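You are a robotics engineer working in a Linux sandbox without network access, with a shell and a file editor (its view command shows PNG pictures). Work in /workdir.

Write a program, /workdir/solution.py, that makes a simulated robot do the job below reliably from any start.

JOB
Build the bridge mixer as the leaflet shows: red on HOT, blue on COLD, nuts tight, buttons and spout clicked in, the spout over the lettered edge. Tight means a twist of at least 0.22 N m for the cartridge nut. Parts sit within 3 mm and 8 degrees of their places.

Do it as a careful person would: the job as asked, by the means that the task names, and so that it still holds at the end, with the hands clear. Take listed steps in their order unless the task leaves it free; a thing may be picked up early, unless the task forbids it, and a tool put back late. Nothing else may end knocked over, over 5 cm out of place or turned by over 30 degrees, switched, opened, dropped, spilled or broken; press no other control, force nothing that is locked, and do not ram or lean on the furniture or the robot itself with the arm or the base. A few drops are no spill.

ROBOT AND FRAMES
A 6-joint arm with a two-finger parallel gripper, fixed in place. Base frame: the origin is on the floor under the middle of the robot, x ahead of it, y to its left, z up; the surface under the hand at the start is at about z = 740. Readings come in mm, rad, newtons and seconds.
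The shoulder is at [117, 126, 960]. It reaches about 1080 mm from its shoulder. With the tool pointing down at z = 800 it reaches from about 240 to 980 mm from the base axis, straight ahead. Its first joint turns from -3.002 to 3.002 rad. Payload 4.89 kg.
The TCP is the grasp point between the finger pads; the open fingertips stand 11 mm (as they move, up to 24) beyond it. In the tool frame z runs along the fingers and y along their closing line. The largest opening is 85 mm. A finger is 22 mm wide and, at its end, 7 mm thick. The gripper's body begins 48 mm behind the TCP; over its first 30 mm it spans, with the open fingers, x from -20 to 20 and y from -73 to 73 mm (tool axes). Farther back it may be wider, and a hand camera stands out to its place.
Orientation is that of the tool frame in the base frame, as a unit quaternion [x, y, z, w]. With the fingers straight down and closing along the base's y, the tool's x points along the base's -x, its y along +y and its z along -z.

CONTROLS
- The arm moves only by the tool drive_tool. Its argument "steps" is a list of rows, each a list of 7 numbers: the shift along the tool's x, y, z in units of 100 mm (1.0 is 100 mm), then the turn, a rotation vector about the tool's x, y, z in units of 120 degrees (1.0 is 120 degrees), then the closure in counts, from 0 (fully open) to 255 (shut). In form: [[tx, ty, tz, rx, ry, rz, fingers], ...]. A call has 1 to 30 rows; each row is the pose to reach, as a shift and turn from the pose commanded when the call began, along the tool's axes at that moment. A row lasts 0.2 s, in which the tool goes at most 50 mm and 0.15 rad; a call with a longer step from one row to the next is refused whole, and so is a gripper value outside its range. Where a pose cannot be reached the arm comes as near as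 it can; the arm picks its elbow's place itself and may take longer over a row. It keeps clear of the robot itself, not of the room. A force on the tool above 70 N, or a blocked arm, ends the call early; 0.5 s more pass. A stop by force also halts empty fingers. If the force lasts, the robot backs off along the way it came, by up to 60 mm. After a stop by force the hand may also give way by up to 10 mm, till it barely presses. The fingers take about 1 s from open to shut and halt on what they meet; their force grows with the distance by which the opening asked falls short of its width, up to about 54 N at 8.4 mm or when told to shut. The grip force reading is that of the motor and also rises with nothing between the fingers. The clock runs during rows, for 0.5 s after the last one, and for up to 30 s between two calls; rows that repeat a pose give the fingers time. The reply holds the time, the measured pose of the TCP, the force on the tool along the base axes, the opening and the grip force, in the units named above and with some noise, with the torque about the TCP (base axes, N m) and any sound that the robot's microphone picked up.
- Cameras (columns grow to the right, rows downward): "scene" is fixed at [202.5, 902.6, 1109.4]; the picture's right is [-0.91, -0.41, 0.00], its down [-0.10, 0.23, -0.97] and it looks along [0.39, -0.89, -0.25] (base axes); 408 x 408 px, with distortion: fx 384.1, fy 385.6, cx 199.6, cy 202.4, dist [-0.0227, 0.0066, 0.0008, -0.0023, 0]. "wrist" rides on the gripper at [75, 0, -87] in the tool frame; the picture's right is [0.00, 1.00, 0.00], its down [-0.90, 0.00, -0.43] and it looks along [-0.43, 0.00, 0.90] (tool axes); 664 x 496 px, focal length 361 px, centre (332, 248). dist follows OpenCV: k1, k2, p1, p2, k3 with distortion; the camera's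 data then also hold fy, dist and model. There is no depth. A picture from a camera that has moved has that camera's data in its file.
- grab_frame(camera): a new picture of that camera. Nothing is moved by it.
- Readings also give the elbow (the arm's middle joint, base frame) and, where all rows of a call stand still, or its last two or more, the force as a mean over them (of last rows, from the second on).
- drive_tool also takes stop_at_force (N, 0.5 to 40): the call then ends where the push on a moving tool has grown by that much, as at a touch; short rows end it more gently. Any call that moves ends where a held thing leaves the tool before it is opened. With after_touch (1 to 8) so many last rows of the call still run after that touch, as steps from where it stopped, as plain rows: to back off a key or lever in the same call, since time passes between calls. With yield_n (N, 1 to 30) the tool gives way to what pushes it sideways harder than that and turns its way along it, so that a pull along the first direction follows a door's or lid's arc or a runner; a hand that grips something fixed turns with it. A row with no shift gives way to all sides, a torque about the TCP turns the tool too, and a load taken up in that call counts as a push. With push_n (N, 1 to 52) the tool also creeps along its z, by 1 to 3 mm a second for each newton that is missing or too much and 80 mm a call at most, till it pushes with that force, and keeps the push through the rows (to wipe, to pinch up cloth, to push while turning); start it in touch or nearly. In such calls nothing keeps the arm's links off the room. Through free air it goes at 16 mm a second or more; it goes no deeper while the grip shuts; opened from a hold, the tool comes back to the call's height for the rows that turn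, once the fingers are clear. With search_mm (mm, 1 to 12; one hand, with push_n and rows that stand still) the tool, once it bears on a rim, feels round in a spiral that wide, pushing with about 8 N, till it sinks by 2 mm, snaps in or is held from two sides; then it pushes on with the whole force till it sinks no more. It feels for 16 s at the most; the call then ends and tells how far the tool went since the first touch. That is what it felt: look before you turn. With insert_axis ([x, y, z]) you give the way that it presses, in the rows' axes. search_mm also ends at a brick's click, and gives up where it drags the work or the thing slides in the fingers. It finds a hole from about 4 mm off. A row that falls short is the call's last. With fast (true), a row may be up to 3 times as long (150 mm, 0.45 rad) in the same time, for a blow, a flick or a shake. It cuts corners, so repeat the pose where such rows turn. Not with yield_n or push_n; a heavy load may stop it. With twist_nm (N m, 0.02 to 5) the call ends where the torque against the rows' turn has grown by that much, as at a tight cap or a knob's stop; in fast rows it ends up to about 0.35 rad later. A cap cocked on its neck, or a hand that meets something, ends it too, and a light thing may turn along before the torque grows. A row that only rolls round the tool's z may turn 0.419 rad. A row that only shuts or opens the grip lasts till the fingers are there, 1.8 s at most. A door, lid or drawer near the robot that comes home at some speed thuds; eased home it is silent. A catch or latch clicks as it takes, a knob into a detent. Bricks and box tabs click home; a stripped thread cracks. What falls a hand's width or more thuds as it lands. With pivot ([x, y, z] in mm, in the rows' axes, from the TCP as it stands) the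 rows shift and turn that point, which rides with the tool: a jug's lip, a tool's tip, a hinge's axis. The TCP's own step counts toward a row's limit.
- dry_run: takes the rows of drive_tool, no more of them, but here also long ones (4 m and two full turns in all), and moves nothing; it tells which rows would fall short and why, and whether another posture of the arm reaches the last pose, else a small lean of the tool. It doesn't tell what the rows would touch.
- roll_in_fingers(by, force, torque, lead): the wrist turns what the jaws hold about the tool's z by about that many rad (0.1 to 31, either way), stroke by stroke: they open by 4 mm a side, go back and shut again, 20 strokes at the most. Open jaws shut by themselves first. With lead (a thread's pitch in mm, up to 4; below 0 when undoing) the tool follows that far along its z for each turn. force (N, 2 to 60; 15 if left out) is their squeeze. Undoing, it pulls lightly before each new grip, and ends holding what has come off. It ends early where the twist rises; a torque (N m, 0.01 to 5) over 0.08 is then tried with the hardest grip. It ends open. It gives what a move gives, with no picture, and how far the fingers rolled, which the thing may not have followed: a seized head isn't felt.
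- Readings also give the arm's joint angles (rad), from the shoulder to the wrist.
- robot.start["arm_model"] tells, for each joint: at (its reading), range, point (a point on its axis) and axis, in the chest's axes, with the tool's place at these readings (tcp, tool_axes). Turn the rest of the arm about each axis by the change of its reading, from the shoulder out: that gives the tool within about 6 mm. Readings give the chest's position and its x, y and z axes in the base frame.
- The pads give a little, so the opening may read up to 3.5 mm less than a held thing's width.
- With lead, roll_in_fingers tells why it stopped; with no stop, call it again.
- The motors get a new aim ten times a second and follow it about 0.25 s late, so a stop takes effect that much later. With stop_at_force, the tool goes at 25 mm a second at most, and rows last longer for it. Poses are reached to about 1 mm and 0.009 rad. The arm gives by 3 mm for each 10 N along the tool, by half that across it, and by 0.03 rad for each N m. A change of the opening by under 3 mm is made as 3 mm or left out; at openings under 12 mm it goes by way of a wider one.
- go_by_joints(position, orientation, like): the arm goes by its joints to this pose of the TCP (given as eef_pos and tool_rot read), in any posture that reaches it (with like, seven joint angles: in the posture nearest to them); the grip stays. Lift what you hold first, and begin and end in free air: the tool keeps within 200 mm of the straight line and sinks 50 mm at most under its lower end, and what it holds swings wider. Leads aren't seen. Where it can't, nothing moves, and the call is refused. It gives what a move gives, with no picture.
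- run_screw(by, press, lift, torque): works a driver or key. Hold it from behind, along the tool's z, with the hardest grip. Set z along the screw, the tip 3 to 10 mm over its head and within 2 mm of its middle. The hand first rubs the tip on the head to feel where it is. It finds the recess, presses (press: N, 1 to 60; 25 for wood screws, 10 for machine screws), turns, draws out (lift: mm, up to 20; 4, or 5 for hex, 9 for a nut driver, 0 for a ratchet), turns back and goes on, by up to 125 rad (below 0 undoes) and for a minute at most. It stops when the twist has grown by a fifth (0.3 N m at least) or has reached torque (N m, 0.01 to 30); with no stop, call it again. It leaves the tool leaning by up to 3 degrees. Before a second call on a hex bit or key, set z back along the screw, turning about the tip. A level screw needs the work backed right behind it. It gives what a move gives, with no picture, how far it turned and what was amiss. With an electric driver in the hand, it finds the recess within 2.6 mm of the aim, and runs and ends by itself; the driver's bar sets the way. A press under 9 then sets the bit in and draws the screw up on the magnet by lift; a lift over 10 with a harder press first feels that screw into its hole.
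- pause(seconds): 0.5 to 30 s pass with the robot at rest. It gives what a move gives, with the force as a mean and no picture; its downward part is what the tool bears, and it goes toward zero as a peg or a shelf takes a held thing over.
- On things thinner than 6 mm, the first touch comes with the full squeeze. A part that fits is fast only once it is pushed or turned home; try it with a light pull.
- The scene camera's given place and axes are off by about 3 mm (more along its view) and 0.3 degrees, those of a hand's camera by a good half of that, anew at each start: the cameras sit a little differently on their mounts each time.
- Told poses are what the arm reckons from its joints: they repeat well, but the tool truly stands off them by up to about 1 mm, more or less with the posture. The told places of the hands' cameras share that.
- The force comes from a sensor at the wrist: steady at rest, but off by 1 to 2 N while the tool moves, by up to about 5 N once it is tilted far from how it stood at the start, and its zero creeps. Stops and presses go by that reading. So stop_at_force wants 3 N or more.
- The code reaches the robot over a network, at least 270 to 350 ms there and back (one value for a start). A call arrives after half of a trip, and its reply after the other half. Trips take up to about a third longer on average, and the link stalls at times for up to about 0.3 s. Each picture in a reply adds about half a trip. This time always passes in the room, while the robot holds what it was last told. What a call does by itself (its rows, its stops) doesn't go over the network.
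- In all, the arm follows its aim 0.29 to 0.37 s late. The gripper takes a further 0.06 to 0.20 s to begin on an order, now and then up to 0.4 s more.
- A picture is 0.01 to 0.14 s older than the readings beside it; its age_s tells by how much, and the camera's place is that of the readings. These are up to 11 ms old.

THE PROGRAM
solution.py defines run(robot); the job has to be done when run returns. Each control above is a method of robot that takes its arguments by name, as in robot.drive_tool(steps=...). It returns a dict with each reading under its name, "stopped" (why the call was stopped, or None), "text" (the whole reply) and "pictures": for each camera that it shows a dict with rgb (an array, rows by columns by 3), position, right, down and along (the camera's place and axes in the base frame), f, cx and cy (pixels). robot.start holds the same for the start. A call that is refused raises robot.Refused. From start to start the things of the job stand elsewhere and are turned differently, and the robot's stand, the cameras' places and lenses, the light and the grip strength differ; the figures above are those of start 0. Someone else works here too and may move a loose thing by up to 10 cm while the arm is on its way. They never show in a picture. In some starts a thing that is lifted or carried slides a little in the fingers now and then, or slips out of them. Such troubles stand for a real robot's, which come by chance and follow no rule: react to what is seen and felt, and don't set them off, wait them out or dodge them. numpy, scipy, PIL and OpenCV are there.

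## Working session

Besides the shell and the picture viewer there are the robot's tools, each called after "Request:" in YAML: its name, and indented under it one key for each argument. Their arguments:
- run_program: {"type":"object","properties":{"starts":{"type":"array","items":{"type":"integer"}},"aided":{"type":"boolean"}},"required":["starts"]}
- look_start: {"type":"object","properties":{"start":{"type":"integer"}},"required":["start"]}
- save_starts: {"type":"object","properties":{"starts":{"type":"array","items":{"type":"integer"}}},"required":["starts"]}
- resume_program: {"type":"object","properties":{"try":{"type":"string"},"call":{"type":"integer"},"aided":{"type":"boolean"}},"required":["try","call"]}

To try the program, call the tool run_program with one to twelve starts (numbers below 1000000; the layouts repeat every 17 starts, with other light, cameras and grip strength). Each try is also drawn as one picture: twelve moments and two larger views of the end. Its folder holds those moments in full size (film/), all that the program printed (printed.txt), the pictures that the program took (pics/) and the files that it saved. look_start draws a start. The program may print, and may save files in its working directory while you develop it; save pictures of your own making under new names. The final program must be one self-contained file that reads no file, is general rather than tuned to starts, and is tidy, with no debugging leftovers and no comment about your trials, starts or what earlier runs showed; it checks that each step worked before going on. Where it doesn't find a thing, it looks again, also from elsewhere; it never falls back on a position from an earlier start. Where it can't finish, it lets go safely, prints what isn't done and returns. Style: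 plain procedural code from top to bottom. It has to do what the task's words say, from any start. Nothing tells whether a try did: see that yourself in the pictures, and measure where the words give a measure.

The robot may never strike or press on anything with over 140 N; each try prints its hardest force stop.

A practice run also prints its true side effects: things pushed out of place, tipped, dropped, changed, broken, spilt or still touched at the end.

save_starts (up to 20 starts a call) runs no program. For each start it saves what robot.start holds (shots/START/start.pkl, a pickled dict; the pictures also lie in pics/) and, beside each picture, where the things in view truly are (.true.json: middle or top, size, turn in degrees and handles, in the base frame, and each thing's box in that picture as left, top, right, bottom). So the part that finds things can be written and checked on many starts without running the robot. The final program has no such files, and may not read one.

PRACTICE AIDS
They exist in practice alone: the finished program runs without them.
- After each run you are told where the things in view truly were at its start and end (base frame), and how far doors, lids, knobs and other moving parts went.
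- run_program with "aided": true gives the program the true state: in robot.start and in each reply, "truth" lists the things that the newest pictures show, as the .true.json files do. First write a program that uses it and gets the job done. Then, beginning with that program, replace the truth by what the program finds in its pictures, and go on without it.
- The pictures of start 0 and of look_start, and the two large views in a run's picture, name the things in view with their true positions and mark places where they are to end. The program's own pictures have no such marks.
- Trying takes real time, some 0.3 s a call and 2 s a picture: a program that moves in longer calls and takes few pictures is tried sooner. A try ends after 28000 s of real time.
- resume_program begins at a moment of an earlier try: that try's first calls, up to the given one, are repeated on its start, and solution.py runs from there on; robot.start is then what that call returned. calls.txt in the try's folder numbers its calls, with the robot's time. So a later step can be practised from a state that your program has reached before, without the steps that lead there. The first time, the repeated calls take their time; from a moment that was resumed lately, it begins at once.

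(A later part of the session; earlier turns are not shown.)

Request:
run_program:
  starts: [0]

```text
start 0: the program ran to its end; ended at 173 s after 124 calls; force stops 0; side effects: none; picture: runs/003_start0/film.png
truly, at the start (base frame, mm): red cartridge middle [442.0, -368.0, 753.0], turned -77.0 degrees; tap shroud middle [569.0, 367.0, 757.0], turned 4.0 degrees; cross handle middle [627.0, 250.0, 761.0], turned 105.0 degrees; blue cartridge middle [696.0, 7.0, 787.0], turned -145.0 degrees; tap shroud middle [738.0, -139.0, 769.0], turned 14.0 degrees; cross handle middle [631.0, -322.0, 761.0], turned 50.0 degrees; flow limiter middle [807.0, -318.0, 760.0], turned 23.0 degrees; spout ring middle [783.0, 235.0, 760.0], turned -14.0 degrees; lift rod middle [785.0, -215.0, 793.0], turned -90.0 degrees; cartridge nut middle [474.0, 194.0, 748.0], turned 165.0 degrees; red button middle [735.0, -45.0, 758.0], turned 96.0 degrees; cartridge nut middle [462.0, -165.0, 748.0], turned -135.0 degrees; blue button middle [788.0, 186.0, 758.0], turned 124.0 degrees; swan-neck spout middle [786.0, 366.0, 757.0], turned 63.0 degrees; mixer base middle [610.0, -15.0, 789.0], turned -90.0 degrees; mixer board middle [660.0, -15.0, 758.0], turned -90.0 degrees
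truly, at the end (base frame, mm): red cartridge middle [442.0, -368.0, 753.0], turned -77.0 degrees; tap shroud middle [569.0, 367.0, 757.0], turned 4.0 degrees; cross handle middle [627.0, 250.0, 761.0], turned 105.0 degrees; blue cartridge middle [696.0, 7.0, 787.0], turned -145.0 degrees; tap shroud middle [738.0, -139.0, 769.0], turned 14.0 degrees; cross handle middle [631.0, -322.0, 761.0], turned 50.0 degrees; flow limiter middle [807.0, -318.0, 760.0], turned 23.0 degrees; spout ring middle [783.0, 235.0, 760.0], turned -14.0 degrees; lift rod middle [785.0, -215.0, 793.0], turned -90.0 degrees; cartridge nut middle [474.0, 194.0, 748.0], turned 165.0 degrees; cartridge nut middle [462.0, -165.0, 748.0], turned -135.0 degrees; blue button middle [788.0, 186.0, 758.0], turned 124.0 degrees; swan-neck spout middle [786.0, 366.0, 757.0], turned 63.0 degrees; mixer base middle [610.0, -15.0, 789.0], turned -90.0 degrees; mixer board middle [660.0, -15.0, 758.0], turned -90.0 degrees; mixer leaflet middle [939.0, -41.0, 873.0], turned -88.0 degrees
hot_top [661.  65. 873.] [661.4, 64.2, 873.6]
hot_obl [607.  65. 911.] [607.1, 64.5, 910.7]
mid_top [661. -15. 873.] [661.1, -15.3, 873.8]
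mid_obl [607. -15. 911.] [607.4, -15.3, 911.2]
cold_top [661. -95. 873.] [661.3, -95.2, 873.4]
cold_obl [607. -95. 911.] [608.2, -95.5, 910.2]
base_top [661. -15. 983.] [661.0, -15.5, 982.9]
base_front [491. -15. 905.] [496.6, -15.3, 907.2]
base_back [611. -15. 928.] [607.8, -14.8, 924.8]
base_side [610. -74. 934.] [593.4, -71.2, 927.5]
redc_top [ 493. -368.  810.] [409.8, -321.7, 787.9]
redc_obl [ 450. -368.  833.] [367.5, -313.1, 812.0]
nut_top [ 513. -165.  805.] [475.9, -128.1, 796.0]
nut_obl [ 470. -165.  828.] [434.0, -120.4, 820.3]
nut2_top [525. 194. 805.] [570.1, 217.5, 820.0]
nut2_obl [482. 194. 828.] [527.8, 225.7, 844.2]
shroud_top [620. 367. 814.] [702.2, 363.2, 837.3]
shroud_obl [577. 367. 837.] [659.9, 371.0, 861.5]
handle_top [678. 250. 818.] [731.9, 236.7, 831.3]
handle_obl [635. 250. 841.] [689.6, 244.2, 855.0]
spout_top [837. 366. 854.] [882.6, 299.7, 868.7]
spout_obl [774. 366. 866.] [820.1, 313.6, 877.8]
ring_top [834. 235. 817.] [852.4, 175.1, 823.0]
ring_obl [791. 235. 840.] [808.4, 183.9, 843.2]
lim_top [ 858. -318.  817.] [748.5, -367.7, 785.5]
lim_obl [ 815. -318.  840.] [705.0, -358.0, 806.5]
handle2_top [ 682. -322.  818.] [576.9, -330.2, 777.4]
handle2_obl [ 639. -322.  841.] [532.7, -321.3, 797.8]
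bluec_top [747.   7. 867.] [712.4, -28.9, 852.4]
bluec_obl [696.  31. 888.] [666.3, 5.0, 871.9]
rod_obl [ 761. -195.  906.] [676.3, -230.8, 876.7]
```

```bash
cd /workdir/runs/003_start0; cat > /workdir/dev/mont.py <<'E'
import sys,cv2,numpy as np
def mont(fs,out,cols=3,scale=1,crop=None):
    ims=[]
    for f in fs:
        im=cv2.imread(f) if isinstance(f,str) else f
        if crop: im=im[crop[1]:crop[3],crop[0]:crop[2]]
        if scale!=1: im=cv2.resize(im,None,fx=scale,fy=scale,interpolation=cv2.INTER_CUBIC if scale>1 else cv2.INTER_AREA)
        im=np.ascontiguousarray(im)
        if isinstance(f,str): cv2.putText(im,f.split('/')[-1][:-4],(5,15),0,.5,(0,255,255),1)
        ims.append(im)
    while len(ims)%cols: ims.append(np.zeros_like(ims[0]))
    cv2.imwrite(out,np.vstack([np.hstack(ims[i:i+cols]) for i in range(0,len(ims),cols)]))
if __name__=='__main__':
    a=sys.argv; crop=tuple(map(int,a[4].split(','))) if a[4]!='-' else None
    mont(a[5:],a[1],int(a[2]),float(a[3]),crop)
E
python3 /workdir/dev/mont.py /tmp/a.png 3 2 182,170,482,470 my_hot_top.png my_mid_top.png my_cold_top.png my_hot_obl.png my_mid_obl.png my_cold_obl.png;  python3 /workdir/dev/mont.py /tmp/b.png 2 1.3 - my_base_*.png
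```

```text
(no output)
```

View /tmp/a.png

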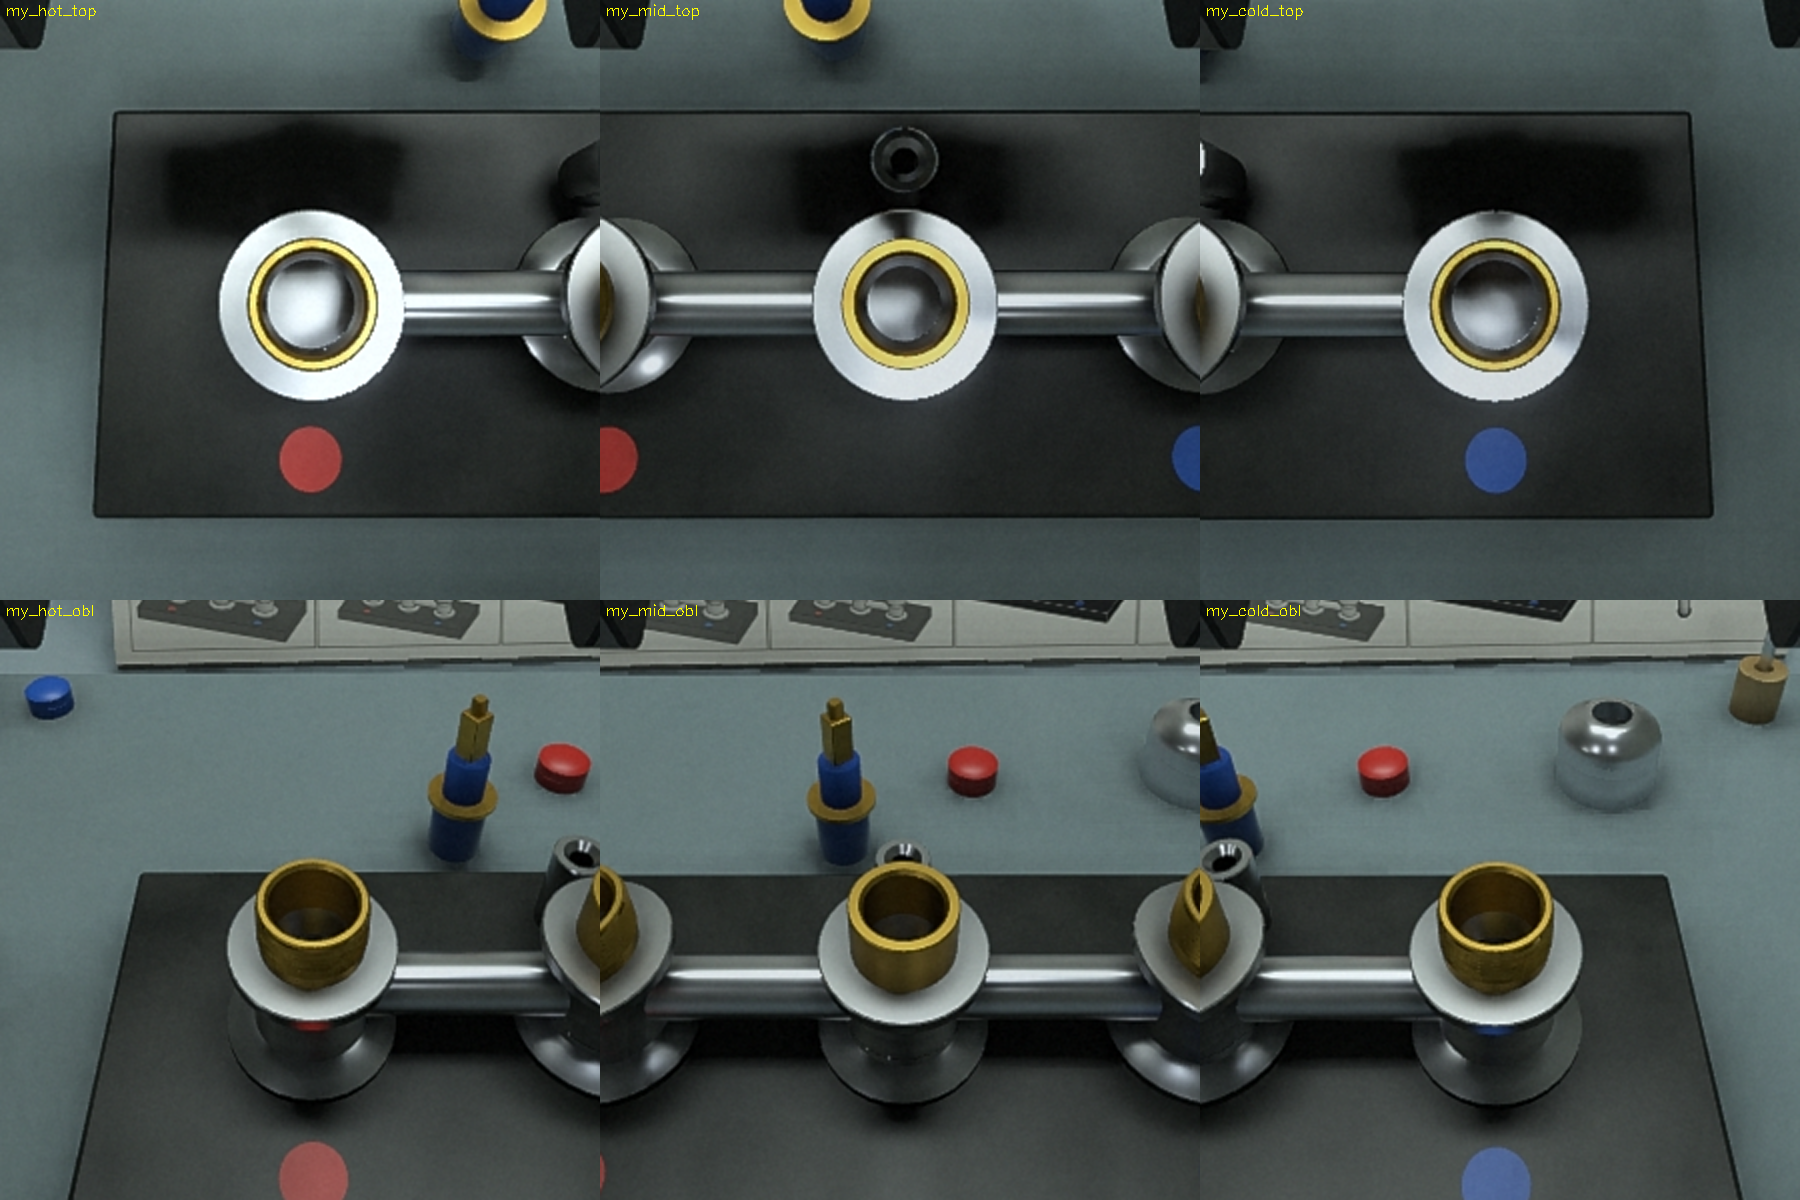

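View /tmp/b.png

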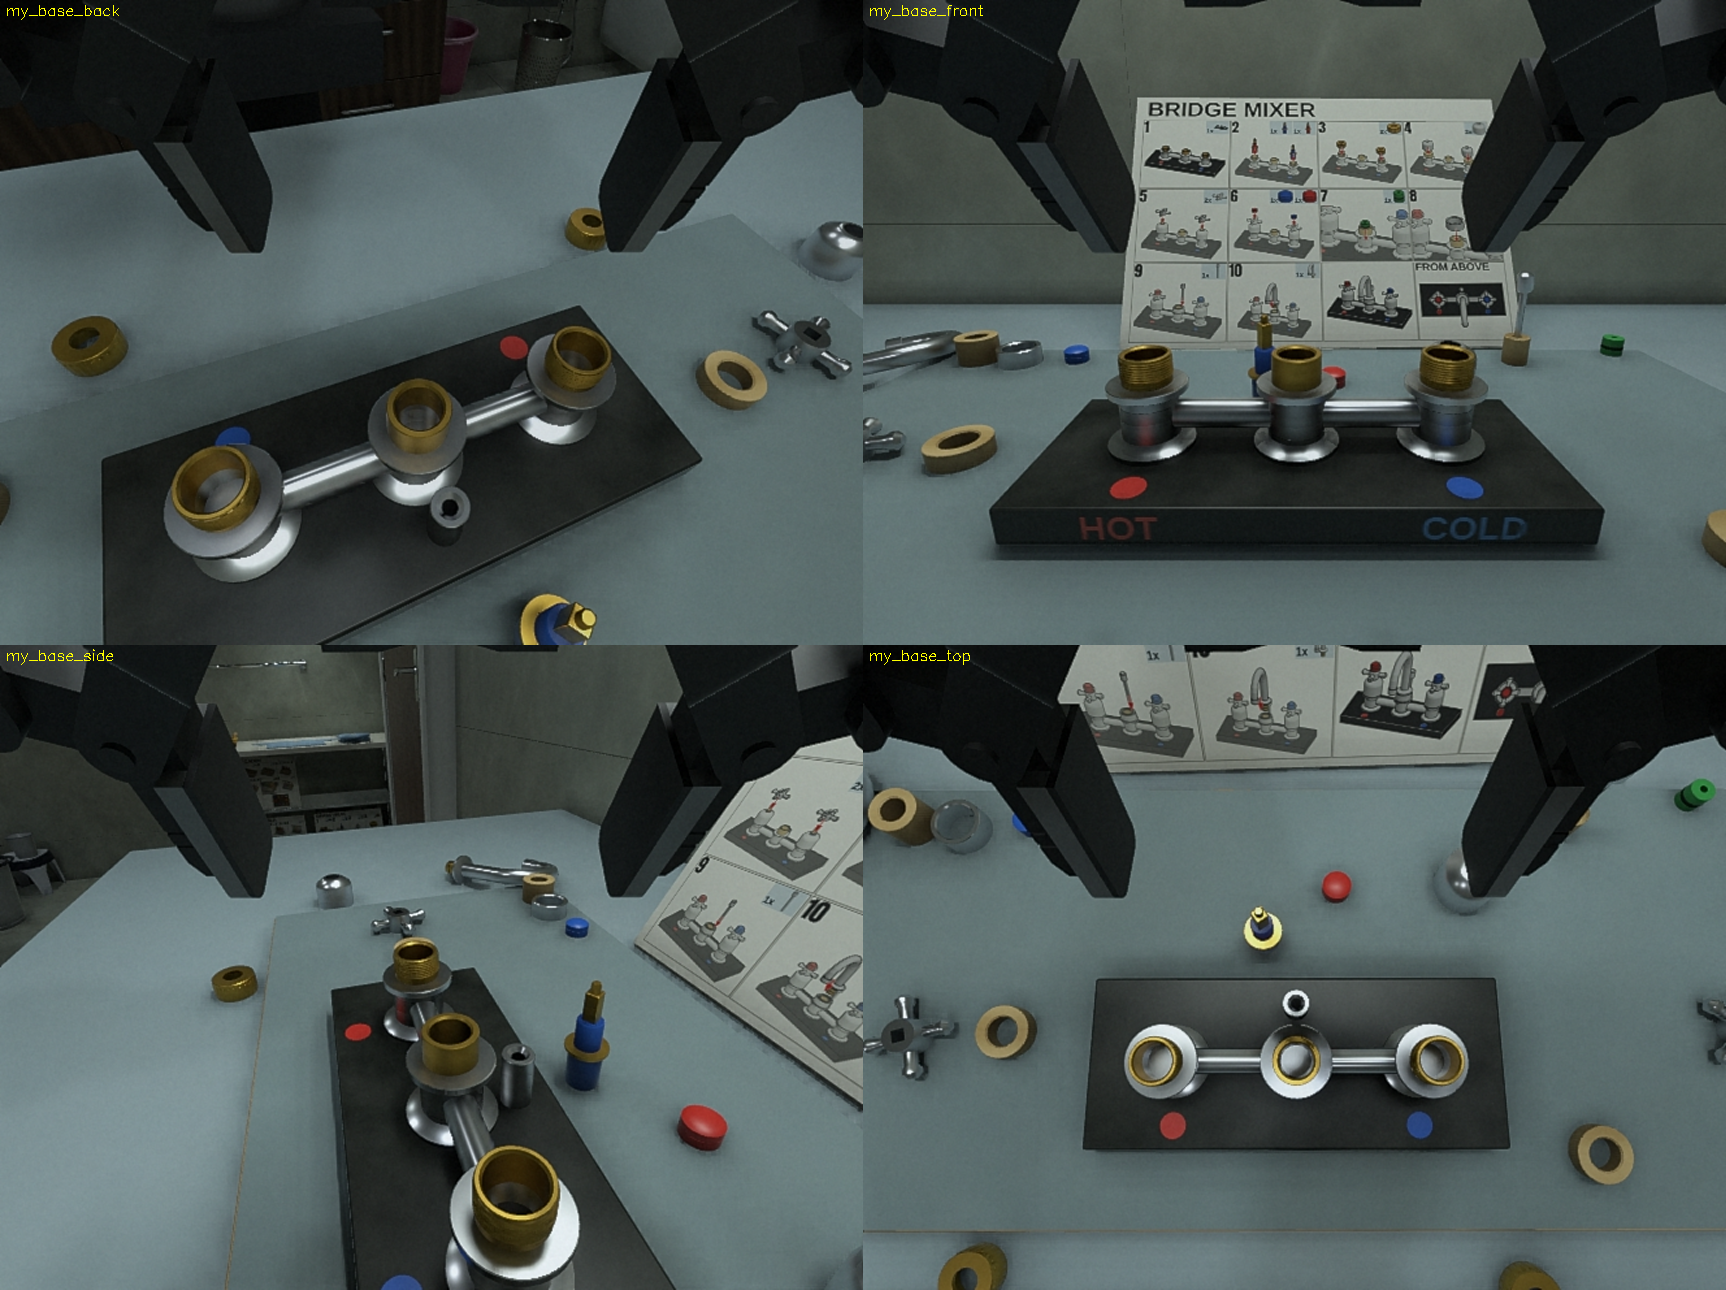

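```bash
cd /workdir; cat > dev/base0.py <<'E'
import numpy as np, cv2, time, pickle
from scipy.spatial.transform import Rotation as Rot
DOWN=np.diag([-1.,1.,-1.])
S={}
def Rz(a): return Rot.from_euler('z',a,degrees=True).as_matrix()
def Ry(a): return Rot.from_euler('y',a,degrees=True).as_matrix()
def Rx(a): return Rot.from_euler('x',a,degrees=True).as_matrix()
def note(r):
    S['r']=r; S['p']=np.array(r['eef_pos'],float); S['R']=Rot.from_quat(r['tool_rot']).as_matrix()
    return r
def init(robot):
    S['robot']=robot; note(robot.start); S['g']=0
def rows_to(p,R,step=45,ang=0.14,g=None):
    d=S['R'].T@(np.array(p,float)-S['p']); rv=Rot.from_matrix(S['R'].T@R).as_rotvec()
    n=int(max(1,np.ceil(np.linalg.norm(d)/step),np.ceil(np.linalg.norm(rv)/ang)))
    return [list(d*k/n/100)+list(rv*k/n/np.radians(120))+[S['g']] for k in range(1,n+1)]
def move(p,R,step=45,**kw):
    while True:
        rows=rows_to(p,R,step); last=len(rows)<=30; rows=rows[:30]
        r=note(S['robot'].drive_tool(steps=rows,**kw))
        if r['stopped']: 
            print('stopped',r['stopped']); return r
        if last: return r
def err(p,R): return (S['p']-p).round(1), np.degrees(Rot.from_matrix(S['R']@R.T).as_rotvec()).round(2)
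def snap(robot,name):
    r=robot.grab_frame(camera='wrist'); w=r['pictures']['wrist']
    pickle.dump((w,S['p'],S['R']),open(name+'.pkl','wb'))
    cv2.imwrite('my_'+name+'.png',w['rgb'][::-1,::-1,::-1])
def look(robot,name,t,dist,R,safe=900):
    along=R@np.array([-.43,0,.903]); down=R@np.array([-.903,0,-.43])
    d=along-down*0.2; d/=np.linalg.norm(d)
    c=np.array(t,float)-dist*d
    p=c-R@np.array([75,0,-87.])
    if S['p'][2]<safe-5: move([S['p'][0],S['p'][1],safe],S['R'])
    move([p[0],p[1],max(p[2],safe)],R); r=move(p,R); print(name,p.round(),*err(p,R))
    snap(robot,name)
E
cat dev/base0.py > solution.py; cat >> solution.py <<'E'
def run(robot):
    init(robot)
    p=np.array([600,0,1000.])
    move(p,DOWN); print(*err(p,DOWN))
    for k in range(3):
        note(robot.drive_tool(steps=[[0]*7])); print('zero',*err(p,DOWN))
    for k in range(6):
        s=(-1)**k
        note(robot.drive_tool(steps=[[0.4*s,0.2*s,0,0,0,0,0]])); print('step',*err(p,DOWN))
        note(robot.pause(seconds=0.5)); print(' pause',*err(p,DOWN))
    for k in range(5):
        note(robot.drive_tool(steps=[[0,0.005,0,0,0,0,0]])); print('half mm',*err(p,DOWN))
    for k in range(4):
        move(p,DOWN); print('corr',*err(p,DOWN))
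    for n,t in (('redc',[442,-368,753]),('nut',[462,-165,748]),('shroud',[569,367,757]),('handle',[627,250,761]),('spout',[786,366,757]),('ring',[783,235,760]),('lim',[807,-318,760]),('bb',[788,186,758])):
        look(robot,n+'_top',t,150 if n!='spout' else 200,Ry(14)@DOWN)
        look(robot,n+'_obl',t,165 if n!='spout' else 200,Ry(-30)@DOWN)
    look(robot,'bluec_top',[696,7,800],160,Ry(14)@DOWN)
    look(robot,'bluec_obl',[696,7,790],190,Rz(-90)@Ry(-40)@DOWN)
    look(robot,'rod_obl',[785,-215,800],190,Rz(-40)@Ry(-40)@DOWN)
E
```

```text
(no output)
```

Request:
run_program:
  starts: [0]

```text
start 0: the program ran to its end; ended at 147 s after 100 calls; force stops 0; side effects: none; picture: runs/004_start0/film.png
truly, at the start (base frame, mm): red cartridge middle [442.0, -368.0, 753.0], turned -77.0 degrees; tap shroud middle [569.0, 367.0, 757.0], turned 4.0 degrees; cross handle middle [627.0, 250.0, 761.0], turned 105.0 degrees; blue cartridge middle [696.0, 7.0, 787.0], turned -145.0 degrees; tap shroud middle [738.0, -139.0, 769.0], turned 14.0 degrees; cross handle middle [631.0, -322.0, 761.0], turned 50.0 degrees; flow limiter middle [807.0, -318.0, 760.0], turned 23.0 degrees; spout ring middle [783.0, 235.0, 760.0], turned -14.0 degrees; lift rod middle [785.0, -215.0, 793.0], turned -90.0 degrees; cartridge nut middle [474.0, 194.0, 748.0], turned 165.0 degrees; red button middle [735.0, -45.0, 758.0], turned 96.0 degrees; cartridge nut middle [462.0, -165.0, 748.0], turned -135.0 degrees; blue button middle [788.0, 186.0, 758.0], turned 124.0 degrees; swan-neck spout middle [786.0, 366.0, 757.0], turned 63.0 degrees; mixer base middle [610.0, -15.0, 789.0], turned -90.0 degrees; mixer board middle [660.0, -15.0, 758.0], turned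 -90.0 degrees
truly, at the end (base frame, mm): red cartridge middle [442.0, -368.0, 753.0], turned -77.0 degrees; tap shroud middle [569.0, 367.0, 757.0], turned 4.0 degrees; cross handle middle [627.0, 250.0, 761.0], turned 105.0 degrees; blue cartridge middle [696.0, 7.0, 787.0], turned -145.0 degrees; tap shroud middle [738.0, -139.0, 769.0], turned 14.0 degrees; cross handle middle [631.0, -322.0, 761.0], turned 50.0 degrees; flow limiter middle [807.0, -318.0, 760.0], turned 23.0 degrees; spout ring middle [783.0, 235.0, 760.0], turned -14.0 degrees; lift rod middle [785.0, -215.0, 793.0], turned -90.0 degrees; cartridge nut middle [474.0, 194.0, 748.0], turned 165.0 degrees; cartridge nut middle [462.0, -165.0, 748.0], turned -135.0 degrees; blue button middle [788.0, 186.0, 758.0], turned 124.0 degrees; swan-neck spout middle [786.0, 366.0, 757.0], turned 63.0 degrees; mixer leaflet middle [939.0, -41.0, 873.0], turned -88.0 degrees; mixer board middle [660.0, -15.0, 758.0], turned -90.0 degrees; mixer base middle [610.0, -15.0, 789.0], turned -90.0 degrees
[ 0.3 -0.2  0.2] [-0.11  0.    0.  ]
zero [ 0.2 -0.5  0.3] [0. 0. 0.]
zero [ 0.2 -0.5  0.3] [0. 0. 0.]
zero [ 0.2 -0.5  0.3] [0. 0. 0.]
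step [-40.1  19.7   0.1] [-0.11 -0.11  0.  ]
 pause [-40.1  19.6  -0.1] [0. 0. 0.]
step [ 0.6 -1.  -0.4] [0.   0.11 0.  ]
 pause [ 0.2 -1.1 -0.1] [0. 0. 0.]
step [-40.3  19.3  -0.3] [-0.11  0.    0.  ]
 pause [-40.1  19.2  -0.4] [0. 0. 0.]
step [ 0.7 -0.   0. ] [0.   0.11 0.11]
 pause [0.2 0.1 0. ] [0. 0. 0.]
step [-39.8  19.8  -0.6] [-0.11  0.    0.11]
 pause [-39.7  19.6  -0.6] [0. 0. 0.]
step [ 0.2 -0.5 -0.4] [0.   0.11 0.11]
 pause [ 0.2 -0.4 -0.2] [0. 0. 0.]
half mm [ 0.3 -0.4 -0.1] [0. 0. 0.]
half mm [-0.4  0.7 -0.1] [0. 0. 0.]
half mm [-0.3  0.7 -0.1] [0. 0. 0.]
half mm [ 0.3  1.8 -0.1] [-0.11  0.    0.  ]
half mm [ 0.3  1.8 -0.1] [0. 0. 0.]
corr [-0.2  0.4 -0.1] [0. 0. 0.]
corr [ 0.2 -0.4  0.1] [0. 0. 0.]
corr [-0.3  0.8  0.1] [0. 0. 0.]
corr [0.2 0.  0. ] [0. 0. 0.]
redc_top [ 493. -368.  800.] [-0.1 -0.7  0.2] [ 0.   -0.11  0.  ]
redc_obl [ 436. -368.  834.] [-0.5  0.6 -0.1] [ 0.31  0.34 -0.27]
nut_top [ 513. -165.  795.] [-0.2  0.9 -1. ] [0.   0.14 0.  ]
nut_obl [ 456. -165.  829.] [-0.4  0.1  0.4] [-0.16  0.09 -0.28]
shroud_top [620. 367. 804.] [-0.5  0.5 -0.4] [0.01 0.14 0.11]
shroud_obl [563. 367. 838.] [ 0.1  0.1 -0.5] [-0.19 -0.02 -0.17]
handle_top [678. 250. 808.] [ 0.3  0.4 -0.4] [ 0.23  0.14 -0.03]
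handle_obl [621. 250. 842.] [-0.5 -0.7 -0.2] [-0.47 -0.02 -0.01]
spout_top [837. 366. 854.] [-1.5 -1.3 -0.2] [-0.11 -0.33  0.01]
spout_obl [755. 366. 863.] [0.3 0.4 0.3] [-0.19  0.09 -0.17]
ring_top [834. 235. 807.] [ 0.4  0.3 -0.2] [-0.21  0.14  0.14]
ring_obl [777. 235. 841.] [-0.3  0.5  0.1] [-0.06  0.2   0.22]
lim_top [ 858. -318.  807.] [ 0.4  0.3 -0.1] [-0.24  0.14 -0.09]
lim_obl [ 801. -318.  841.] [-0.   0.4  0.2] [ 0.31  0.09 -0.27]
bb_top [839. 186. 805.] [ 1.   0.2 -0.5] [-0.11  0.01  0.01]
bb_obl [782. 186. 839.] [ 0.3  0.1 -0.2] [ 0.3  -0.27  0.2 ]
bluec_top [747.   7. 857.] [-0.3  0.2  0.3] [ 0.23  0.25 -0.03]
bluec_obl [696.  48. 883.] [-0.2  0.9 -0.5] [0.16 0.36 0.04]
rod_obl [ 754. -189.  893.] [-0.4  0.6  0.1] [-0.08 -0.16  0.06]
```

```bash
cd /workdir/runs/004_start0; python3 /workdir/dev/mont.py /tmp/a.png 4 2.4 232,220,432,420 my_{redc,nut,shroud,handle}_top.png my_{redc,nut,shroud,handle}_obl.png my_{ring,lim,bb,bluec}_top.png my_{ring,lim,bb,bluec}_obl.png;  python3 /workdir/dev/mont.py /tmp/b.png 3 1.8 152,136,512,496 my_spout_top.png my_spout_obl.png my_rod_obl.png
```

```text
(no output)
```

View /tmp/a.png

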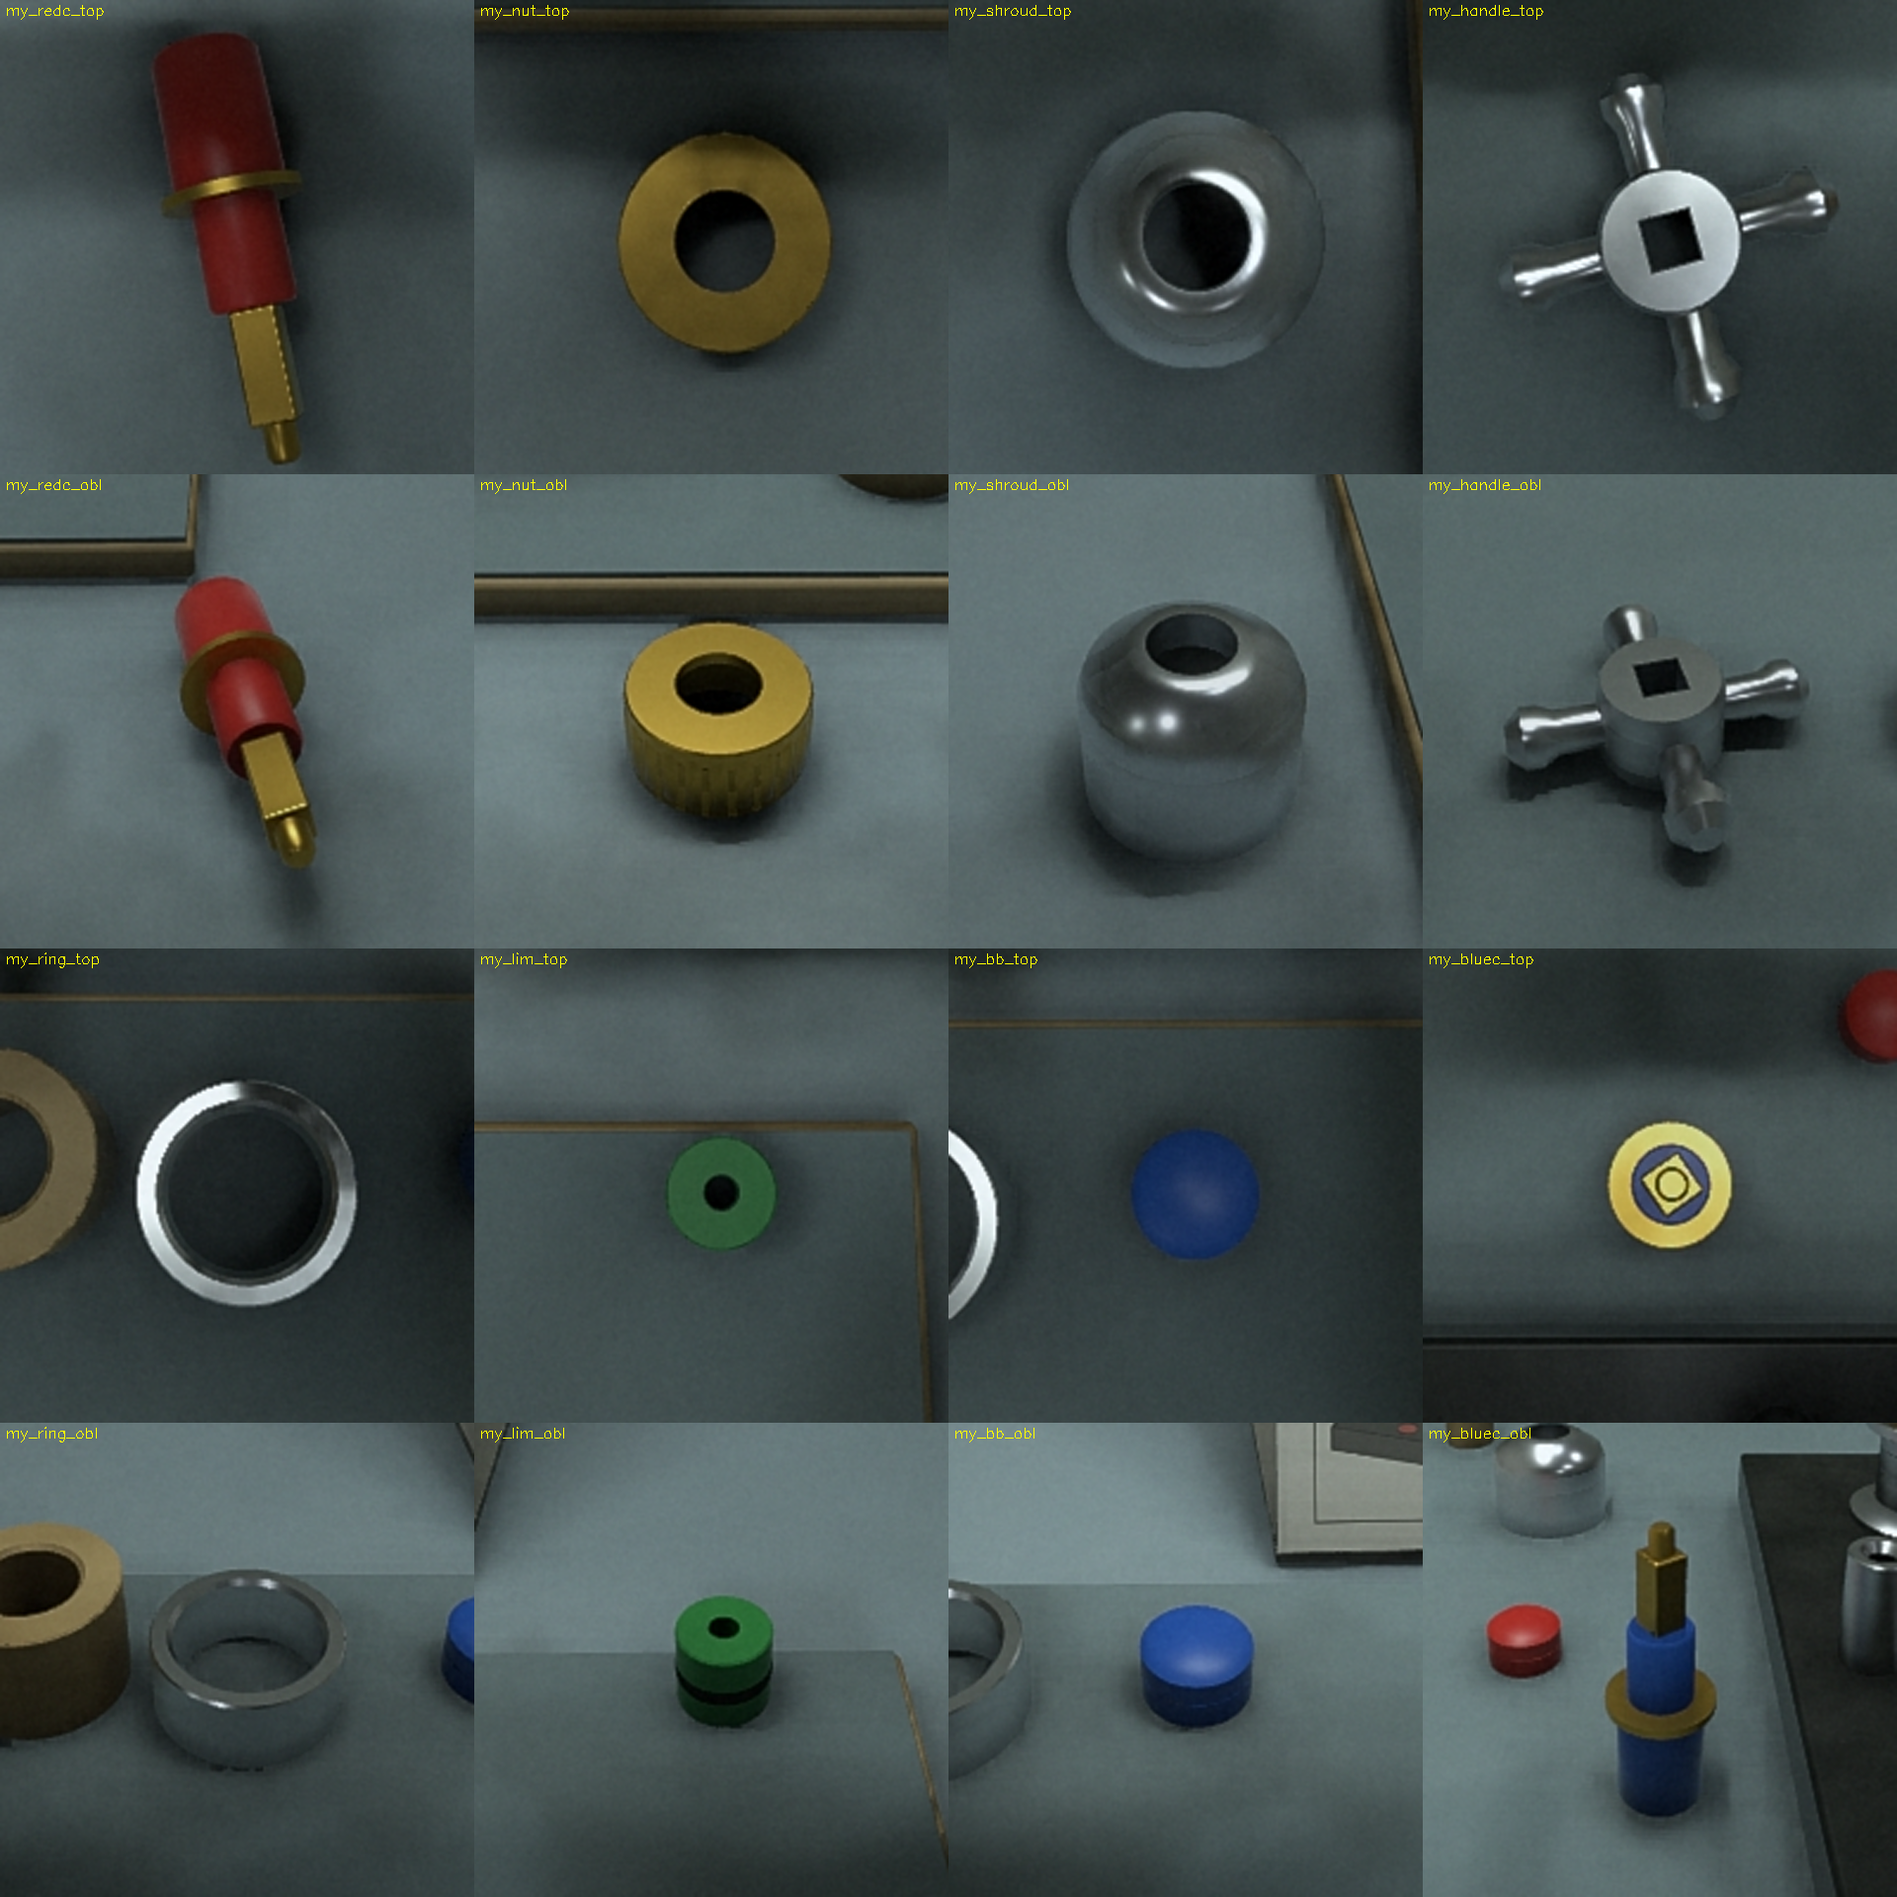

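View /tmp/b.png

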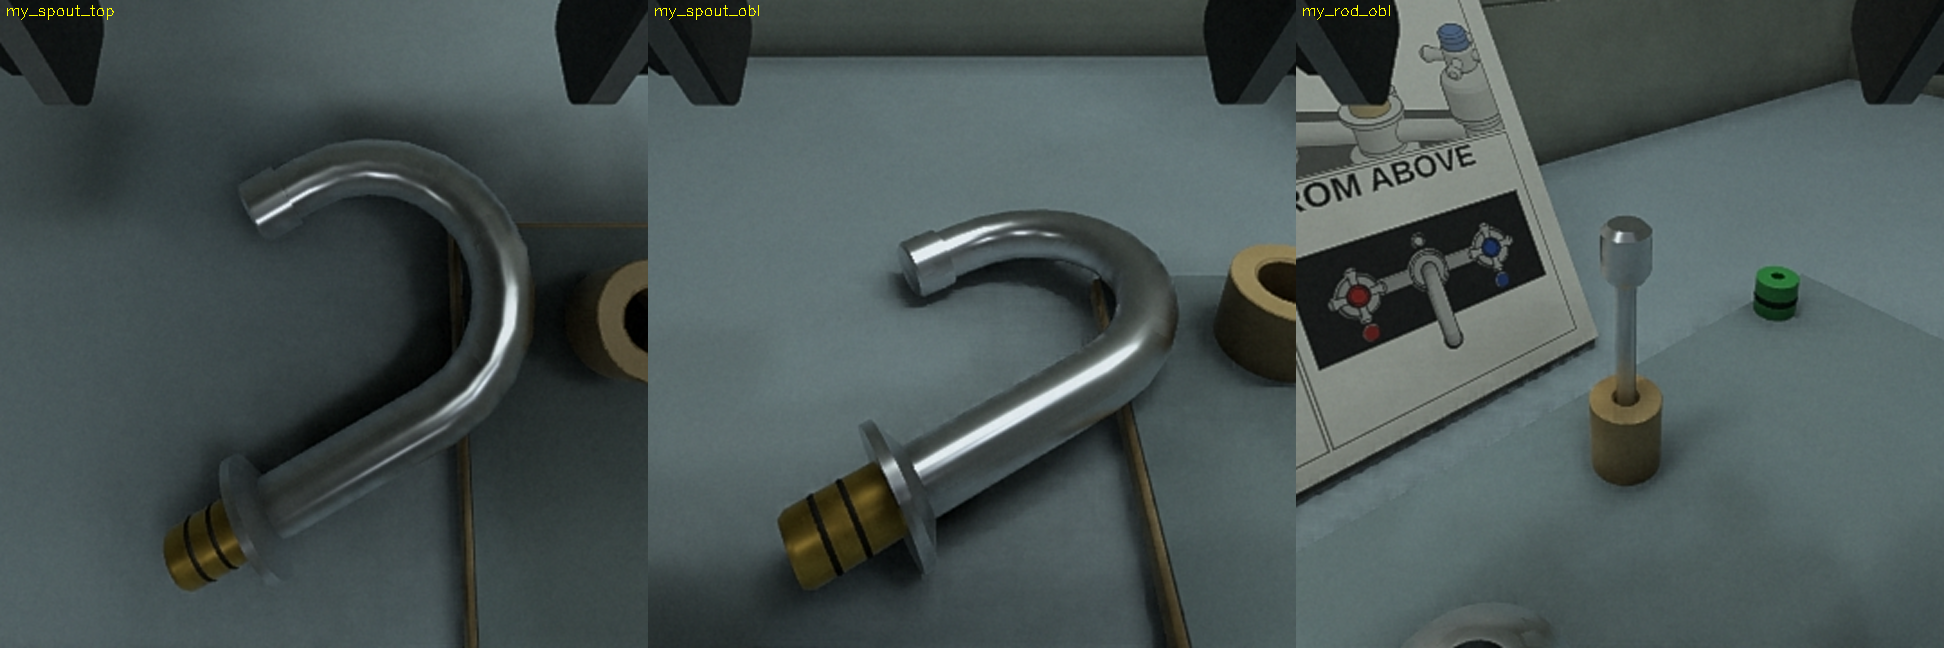

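```bash
cd /workdir; cat >> dev/base0.py <<'E'
def show(tag):
    r=S['r']; extra=[l for l in r['text'].split('\n') if not l.startswith(('clock','eef','tool_rot','contact','torque','grip_w','finger_f','joint','elbow','chest'))]
    print(tag,r['clock'],r['eef_pos'],'F',r['contact_force'],'T',r['torque'],'w',r['grip_width'],r['finger_force'],r['stopped'],extra)
def grip(c,n=1):
    S['g']=c; return note(S['robot'].drive_tool(steps=[[0]*6+[c]]*n))
def ext(w): return 11+np.sqrt(57.5**2-(w/2-5.5)**2)-44
def cnt(w): return int(np.clip(round((85-w)/85*228),0,255))
def down(dz,f=5,step=3,**kw):
    n=int(min(30,np.ceil(abs(dz)/step)))
    return note(S['robot'].drive_tool(steps=[[0,0,dz*k/n/100,0,0,0,S['g']] for k in range(1,n+1)],stop_at_force=f,**kw))
def fine(p,R):
    move(p,R)
    for k in range(3):
        if np.abs(S['p']-p).max()<0.5: break
        move(S['p']+0.7*(p-S['p']),R)
def pick(x,y,ztip,w,yaw,extra=20):
    R=Rz(yaw)@DOWN
    move([S['p'][0],S['p'][1],950],S['R']); S['g']=cnt(w+extra); move([x,y,950],R)
    p=np.array([x,y,ztip+ext(w)]); move(p+[0,0,30],R); fine(p,R); show(' at'); grip(255); show(' shut')
    move([x,y,950],R); show(' up')
E
cat dev/base0.py > solution.py; cat >> solution.py <<'E'
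def run(robot):
    t0=time.time()
    init(robot)
    move([420,0,800],DOWN)
    for c in (0,40,80,120,160,200,215,230,255):
        move([420,0,775],DOWN); grip(c); down(30,4,2); show('cal %d'%c)
    move([420,0,800],DOWN); grip(0)
    X,Y=610,-95
    pick(696,7,801,8,35); snap(robot,'h_cart')
    fine(np.array([X,Y,826+49+ext(8)+5]),DOWN); show('over'); snap(robot,'o_cart')
    down(45,5); show('cart in'); grip(cnt(25)); move([X,Y,950],DOWN); snap(robot,'d_cart')
    pick(462,-165,743,34,0); snap(robot,'h_nut')
    fine(np.array([X,Y,876+3+ext(34)]),DOWN); show('over'); snap(robot,'o_nut')
    down(70,5); show('nut on'); snap(robot,'o_nut2')
    for k in range(3):
        note(robot.roll_in_fingers(by=12,force=20,torque=0.3,lead=1.5)); show('roll'); snap(robot,'r_nut%d'%k)
    grip(cnt(55)); move([X,Y,950],S['R']); move([X,Y,950],DOWN); snap(robot,'d_nut')
    print(time.time()-t0)
E
```

```text
(no output)
```

Request:
run_program:
  starts: [0]

```text
start 0: the program ran to its end; ended at 133 s after 71 calls; force stops 0; side effects: none; picture: runs/005_start0/film.png
truly, at the start (base frame, mm): red cartridge middle [442.0, -368.0, 753.0], turned -77.0 degrees; tap shroud middle [569.0, 367.0, 757.0], turned 4.0 degrees; cross handle middle [627.0, 250.0, 761.0], turned 105.0 degrees; blue cartridge middle [696.0, 7.0, 787.0], turned -145.0 degrees; tap shroud middle [738.0, -139.0, 769.0], turned 14.0 degrees; cross handle middle [631.0, -322.0, 761.0], turned 50.0 degrees; flow limiter middle [807.0, -318.0, 760.0], turned 23.0 degrees; spout ring middle [783.0, 235.0, 760.0], turned -14.0 degrees; lift rod middle [785.0, -215.0, 793.0], turned -90.0 degrees; cartridge nut middle [474.0, 194.0, 748.0], turned 165.0 degrees; red button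 middle [735.0, -45.0, 758.0], turned 96.0 degrees; cartridge nut middle [462.0, -165.0, 748.0], turned -135.0 degrees; blue button middle [788.0, 186.0, 758.0], turned 124.0 degrees; swan-neck spout middle [786.0, 366.0, 757.0], turned 63.0 degrees; mixer base middle [610.0, -15.0, 789.0], turned -90.0 degrees; mixer board middle [660.0, -15.0, 758.0], turned -90.0 degrees
truly, at the end (base frame, mm): red cartridge middle [442.0, -368.0, 753.0], turned -77.0 degrees; tap shroud middle [569.0, 367.0, 757.0], turned 4.0 degrees; cross handle middle [627.0, 250.0, 761.0], turned 105.0 degrees; blue cartridge middle [621.0, -109.0, 848.0], turned -166.0 degrees; tap shroud middle [738.0, -139.0, 769.0], turned 14.0 degrees; cross handle middle [631.0, -322.0, 761.0], turned 50.0 degrees; flow limiter middle [807.0, -318.0, 760.0], turned 23.0 degrees; spout ring middle [783.0, 235.0, 760.0], turned -14.0 degrees; lift rod middle [785.0, -215.0, 793.0], turned -90.0 degrees; cartridge nut middle [474.0, 194.0, 748.0], turned 165.0 degrees; red button middle [735.0, -45.0, 758.0], turned 96.0 degrees; cartridge nut middle [723.0, -70.0, 760.0], turned -41.0 degrees; blue button middle [788.0, 186.0, 758.0], turned 124.0 degrees; swan-neck spout middle [786.0, 366.0, 757.0], turned 64.0 degrees; mixer base middle [610.0, -15.0, 789.0], turned -90.0 degrees; mixer board middle [660.0, -15.0, 758.0], turned -90.0 degrees
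s on the row's line, as far along as the tool got ["stopped in row 8: the force on the tool changed by as much as was asked; the commanded pose now lies on the row's line, as far along as the tool got"]
 at 61.5 [695.7, 7.2, 825.4] F [0.5, -0.2, 0.2] T [0.03, 0.08, 0.0] w 33.6 0.1 None []
 shut 63.4 [695.7, 7.2, 825.5] F [0.2, -0.4, 0.1] T [0.03, 0.05, -0.01] w 8.1 53.6 None ['mean force: [0.13, -0.07, 0.21]']
 up 65.1 [694.8, 6.7, 951.4] F [-0.3, -0.1, -1.2] T [0.01, -0.04, -0.04] w 8.1 53.7 None []
over 71.2 [609.8, -95.5, 905.3] F [0.4, 0.1, -0.3] T [0.0, 0.06, -0.01] w 8.1 53.6 None []
cart in 74.0 [609.3, -94.1, 891.9] F [0.6, 0.8, -4.1] T [0.05, 0.09, -0.01] w 8.1 53.5 stopped in row 6: the force on the tool changed by as much as was asked; the commanded pose now lies on the row's line, as far along as the tool got ["stopped in row 6: the force on the tool changed by as much as was asked; the commanded pose now lies on the row's line, as far along as the tool got"]
 at 84.6 [461.7, -164.9, 766.0] F [0.3, -0.5, -0.1] T [0.05, 0.04, -0.01] w 57.7 0.0 None []
 shut 86.6 [461.7, -164.9, 766.0] F [0.2, -0.4, 0.4] T [0.06, 0.04, -0.01] w 33.1 53.7 None ['mean force: [0.37, -0.35, 0.25]']
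 up 88.5 [463.0, -163.6, 950.5] F [0.0, -0.2, -0.8] T [0.01, 0.0, 0.0] w 33.1 54.1 None []
over 94.5 [610.8, -94.7, 903.4] F [-3.8, -0.6, 13.2] T [0.08, -0.2, 0.0] w 33.1 53.7 None []
nut on 97.0 [609.9, -94.6, 895.4] F [-2.1, -1.7, 2.0] T [-0.05, 0.1, -0.01] w 33.1 53.5 stopped in row 5: the force on the tool changed by as much as was asked; the commanded pose now lies on the row's line, as far along as the tool got ["stopped in row 5: the force on the tool changed by as much as was asked; the commanded pose now lies on the row's line, as far along as the tool got"]
roll 120.2 [613.0, -91.7, 891.8] F [0.5, 0.5, -0.2] T [-0.07, 0.06, 0.01] w 0.0 43.6 the grip shut on nothing ['mean force: [0.38, 0.25, 0.0]', 'fingers rolled: 2.967', 'strokes: 2', 'stopped: the grip shut on nothing']
roll 123.2 [613.0, -91.7, 891.8] F [0.2, 0.2, -0.4] T [-0.02, 0.02, 0.0] w 0.0 42.8 the jaws are shut, and hold nothing ['mean force: [0.38, 0.24, -0.04]', 'fingers rolled: 0.0', 'strokes: 0', 'stopped: the jaws are shut, and hold nothing']
roll 126.2 [613.0, -91.7, 891.8] F [0.5, 0.2, 0.1] T [-0.03, 0.06, 0.0] w 0.0 43.2 the jaws are shut, and hold nothing ['mean force: [0.36, 0.19, -0.02]', 'fingers rolled: 0.0', 'strokes: 0', 'stopped: the jaws are shut, and hold nothing']
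136.5711612701416
```

```bash
cd /workdir/runs/005_start0; head -12 printed.txt | cut -c1-130;  python3 /workdir/dev/mont.py /tmp/a.png 3 1.6 132,30,532,400 my_h_cart.png my_o_cart.png my_d_cart.png my_h_nut.png my_o_nut.png my_o_nut2.png
```

```text
cal 0 8.6 [420.3, 0.1, 750.9] F [0.3, -0.4, 1.5] T [0.06, 0.07, -0.01] w 85.3 0.1 stopped in row 15: the force on the tool changed
cal 40 14.7 [419.2, -0.2, 755.5] F [0.1, -0.3, -0.2] T [0.04, 0.03, -0.01] w 72.5 0.0 stopped in row 12: the force on the tool cha
cal 80 20.0 [420.5, 0.2, 759.4] F [-1.1, 0.3, 3.6] T [0.03, 0.08, -0.02] w 58.3 0.3 stopped in row 10: the force on the tool chang
cal 120 25.4 [419.6, -0.5, 761.6] F [0.5, -0.8, 0.6] T [0.14, 0.05, 0.0] w 45.2 0.0 stopped in row 8: the force on the tool change
cal 160 30.4 [420.6, 0.4, 763.4] F [-1.2, 0.4, 4.4] T [0.0, 0.13, -0.02] w 32.5 0.1 stopped in row 8: the force on the tool change
cal 200 35.4 [420.2, -0.3, 764.2] F [-1.1, -0.2, 2.1] T [0.05, 0.03, 0.0] w 18.3 0.0 stopped in row 8: the force on the tool chang
cal 215 40.5 [419.9, -0.2, 764.3] F [0.3, -0.5, -0.2] T [0.05, 0.02, 0.02] w 13.3 0.1 stopped in row 8: the force on the tool chan
cal 230 45.4 [420.0, 0.2, 764.2] F [-1.5, 0.4, 3.8] T [-0.01, 0.02, -0.01] w 8.7 0.1 stopped in row 8: the force on the tool chang
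cal 255 50.8 [419.6, -0.1, 763.9] F [0.5, -0.1, 0.1] T [0.0, 0.08, -0.01] w 0.0 42.8 stopped in row 8: the force on the tool chang
 at 61.5 [695.7, 7.2, 825.4] F [0.5, -0.2, 0.2] T [0.03, 0.08, 0.0] w 33.6 0.1 None []
 shut 63.4 [695.7, 7.2, 825.5] F [0.2, -0.4, 0.1] T [0.03, 0.05, -0.01] w 8.1 53.6 None ['mean force: [0.13, -0.07, 0.21]']
 up 65.1 [694.8, 6.7, 951.4] F [-0.3, -0.1, -1.2] T [0.01, -0.04, -0.04] w 8.1 53.7 None []
```

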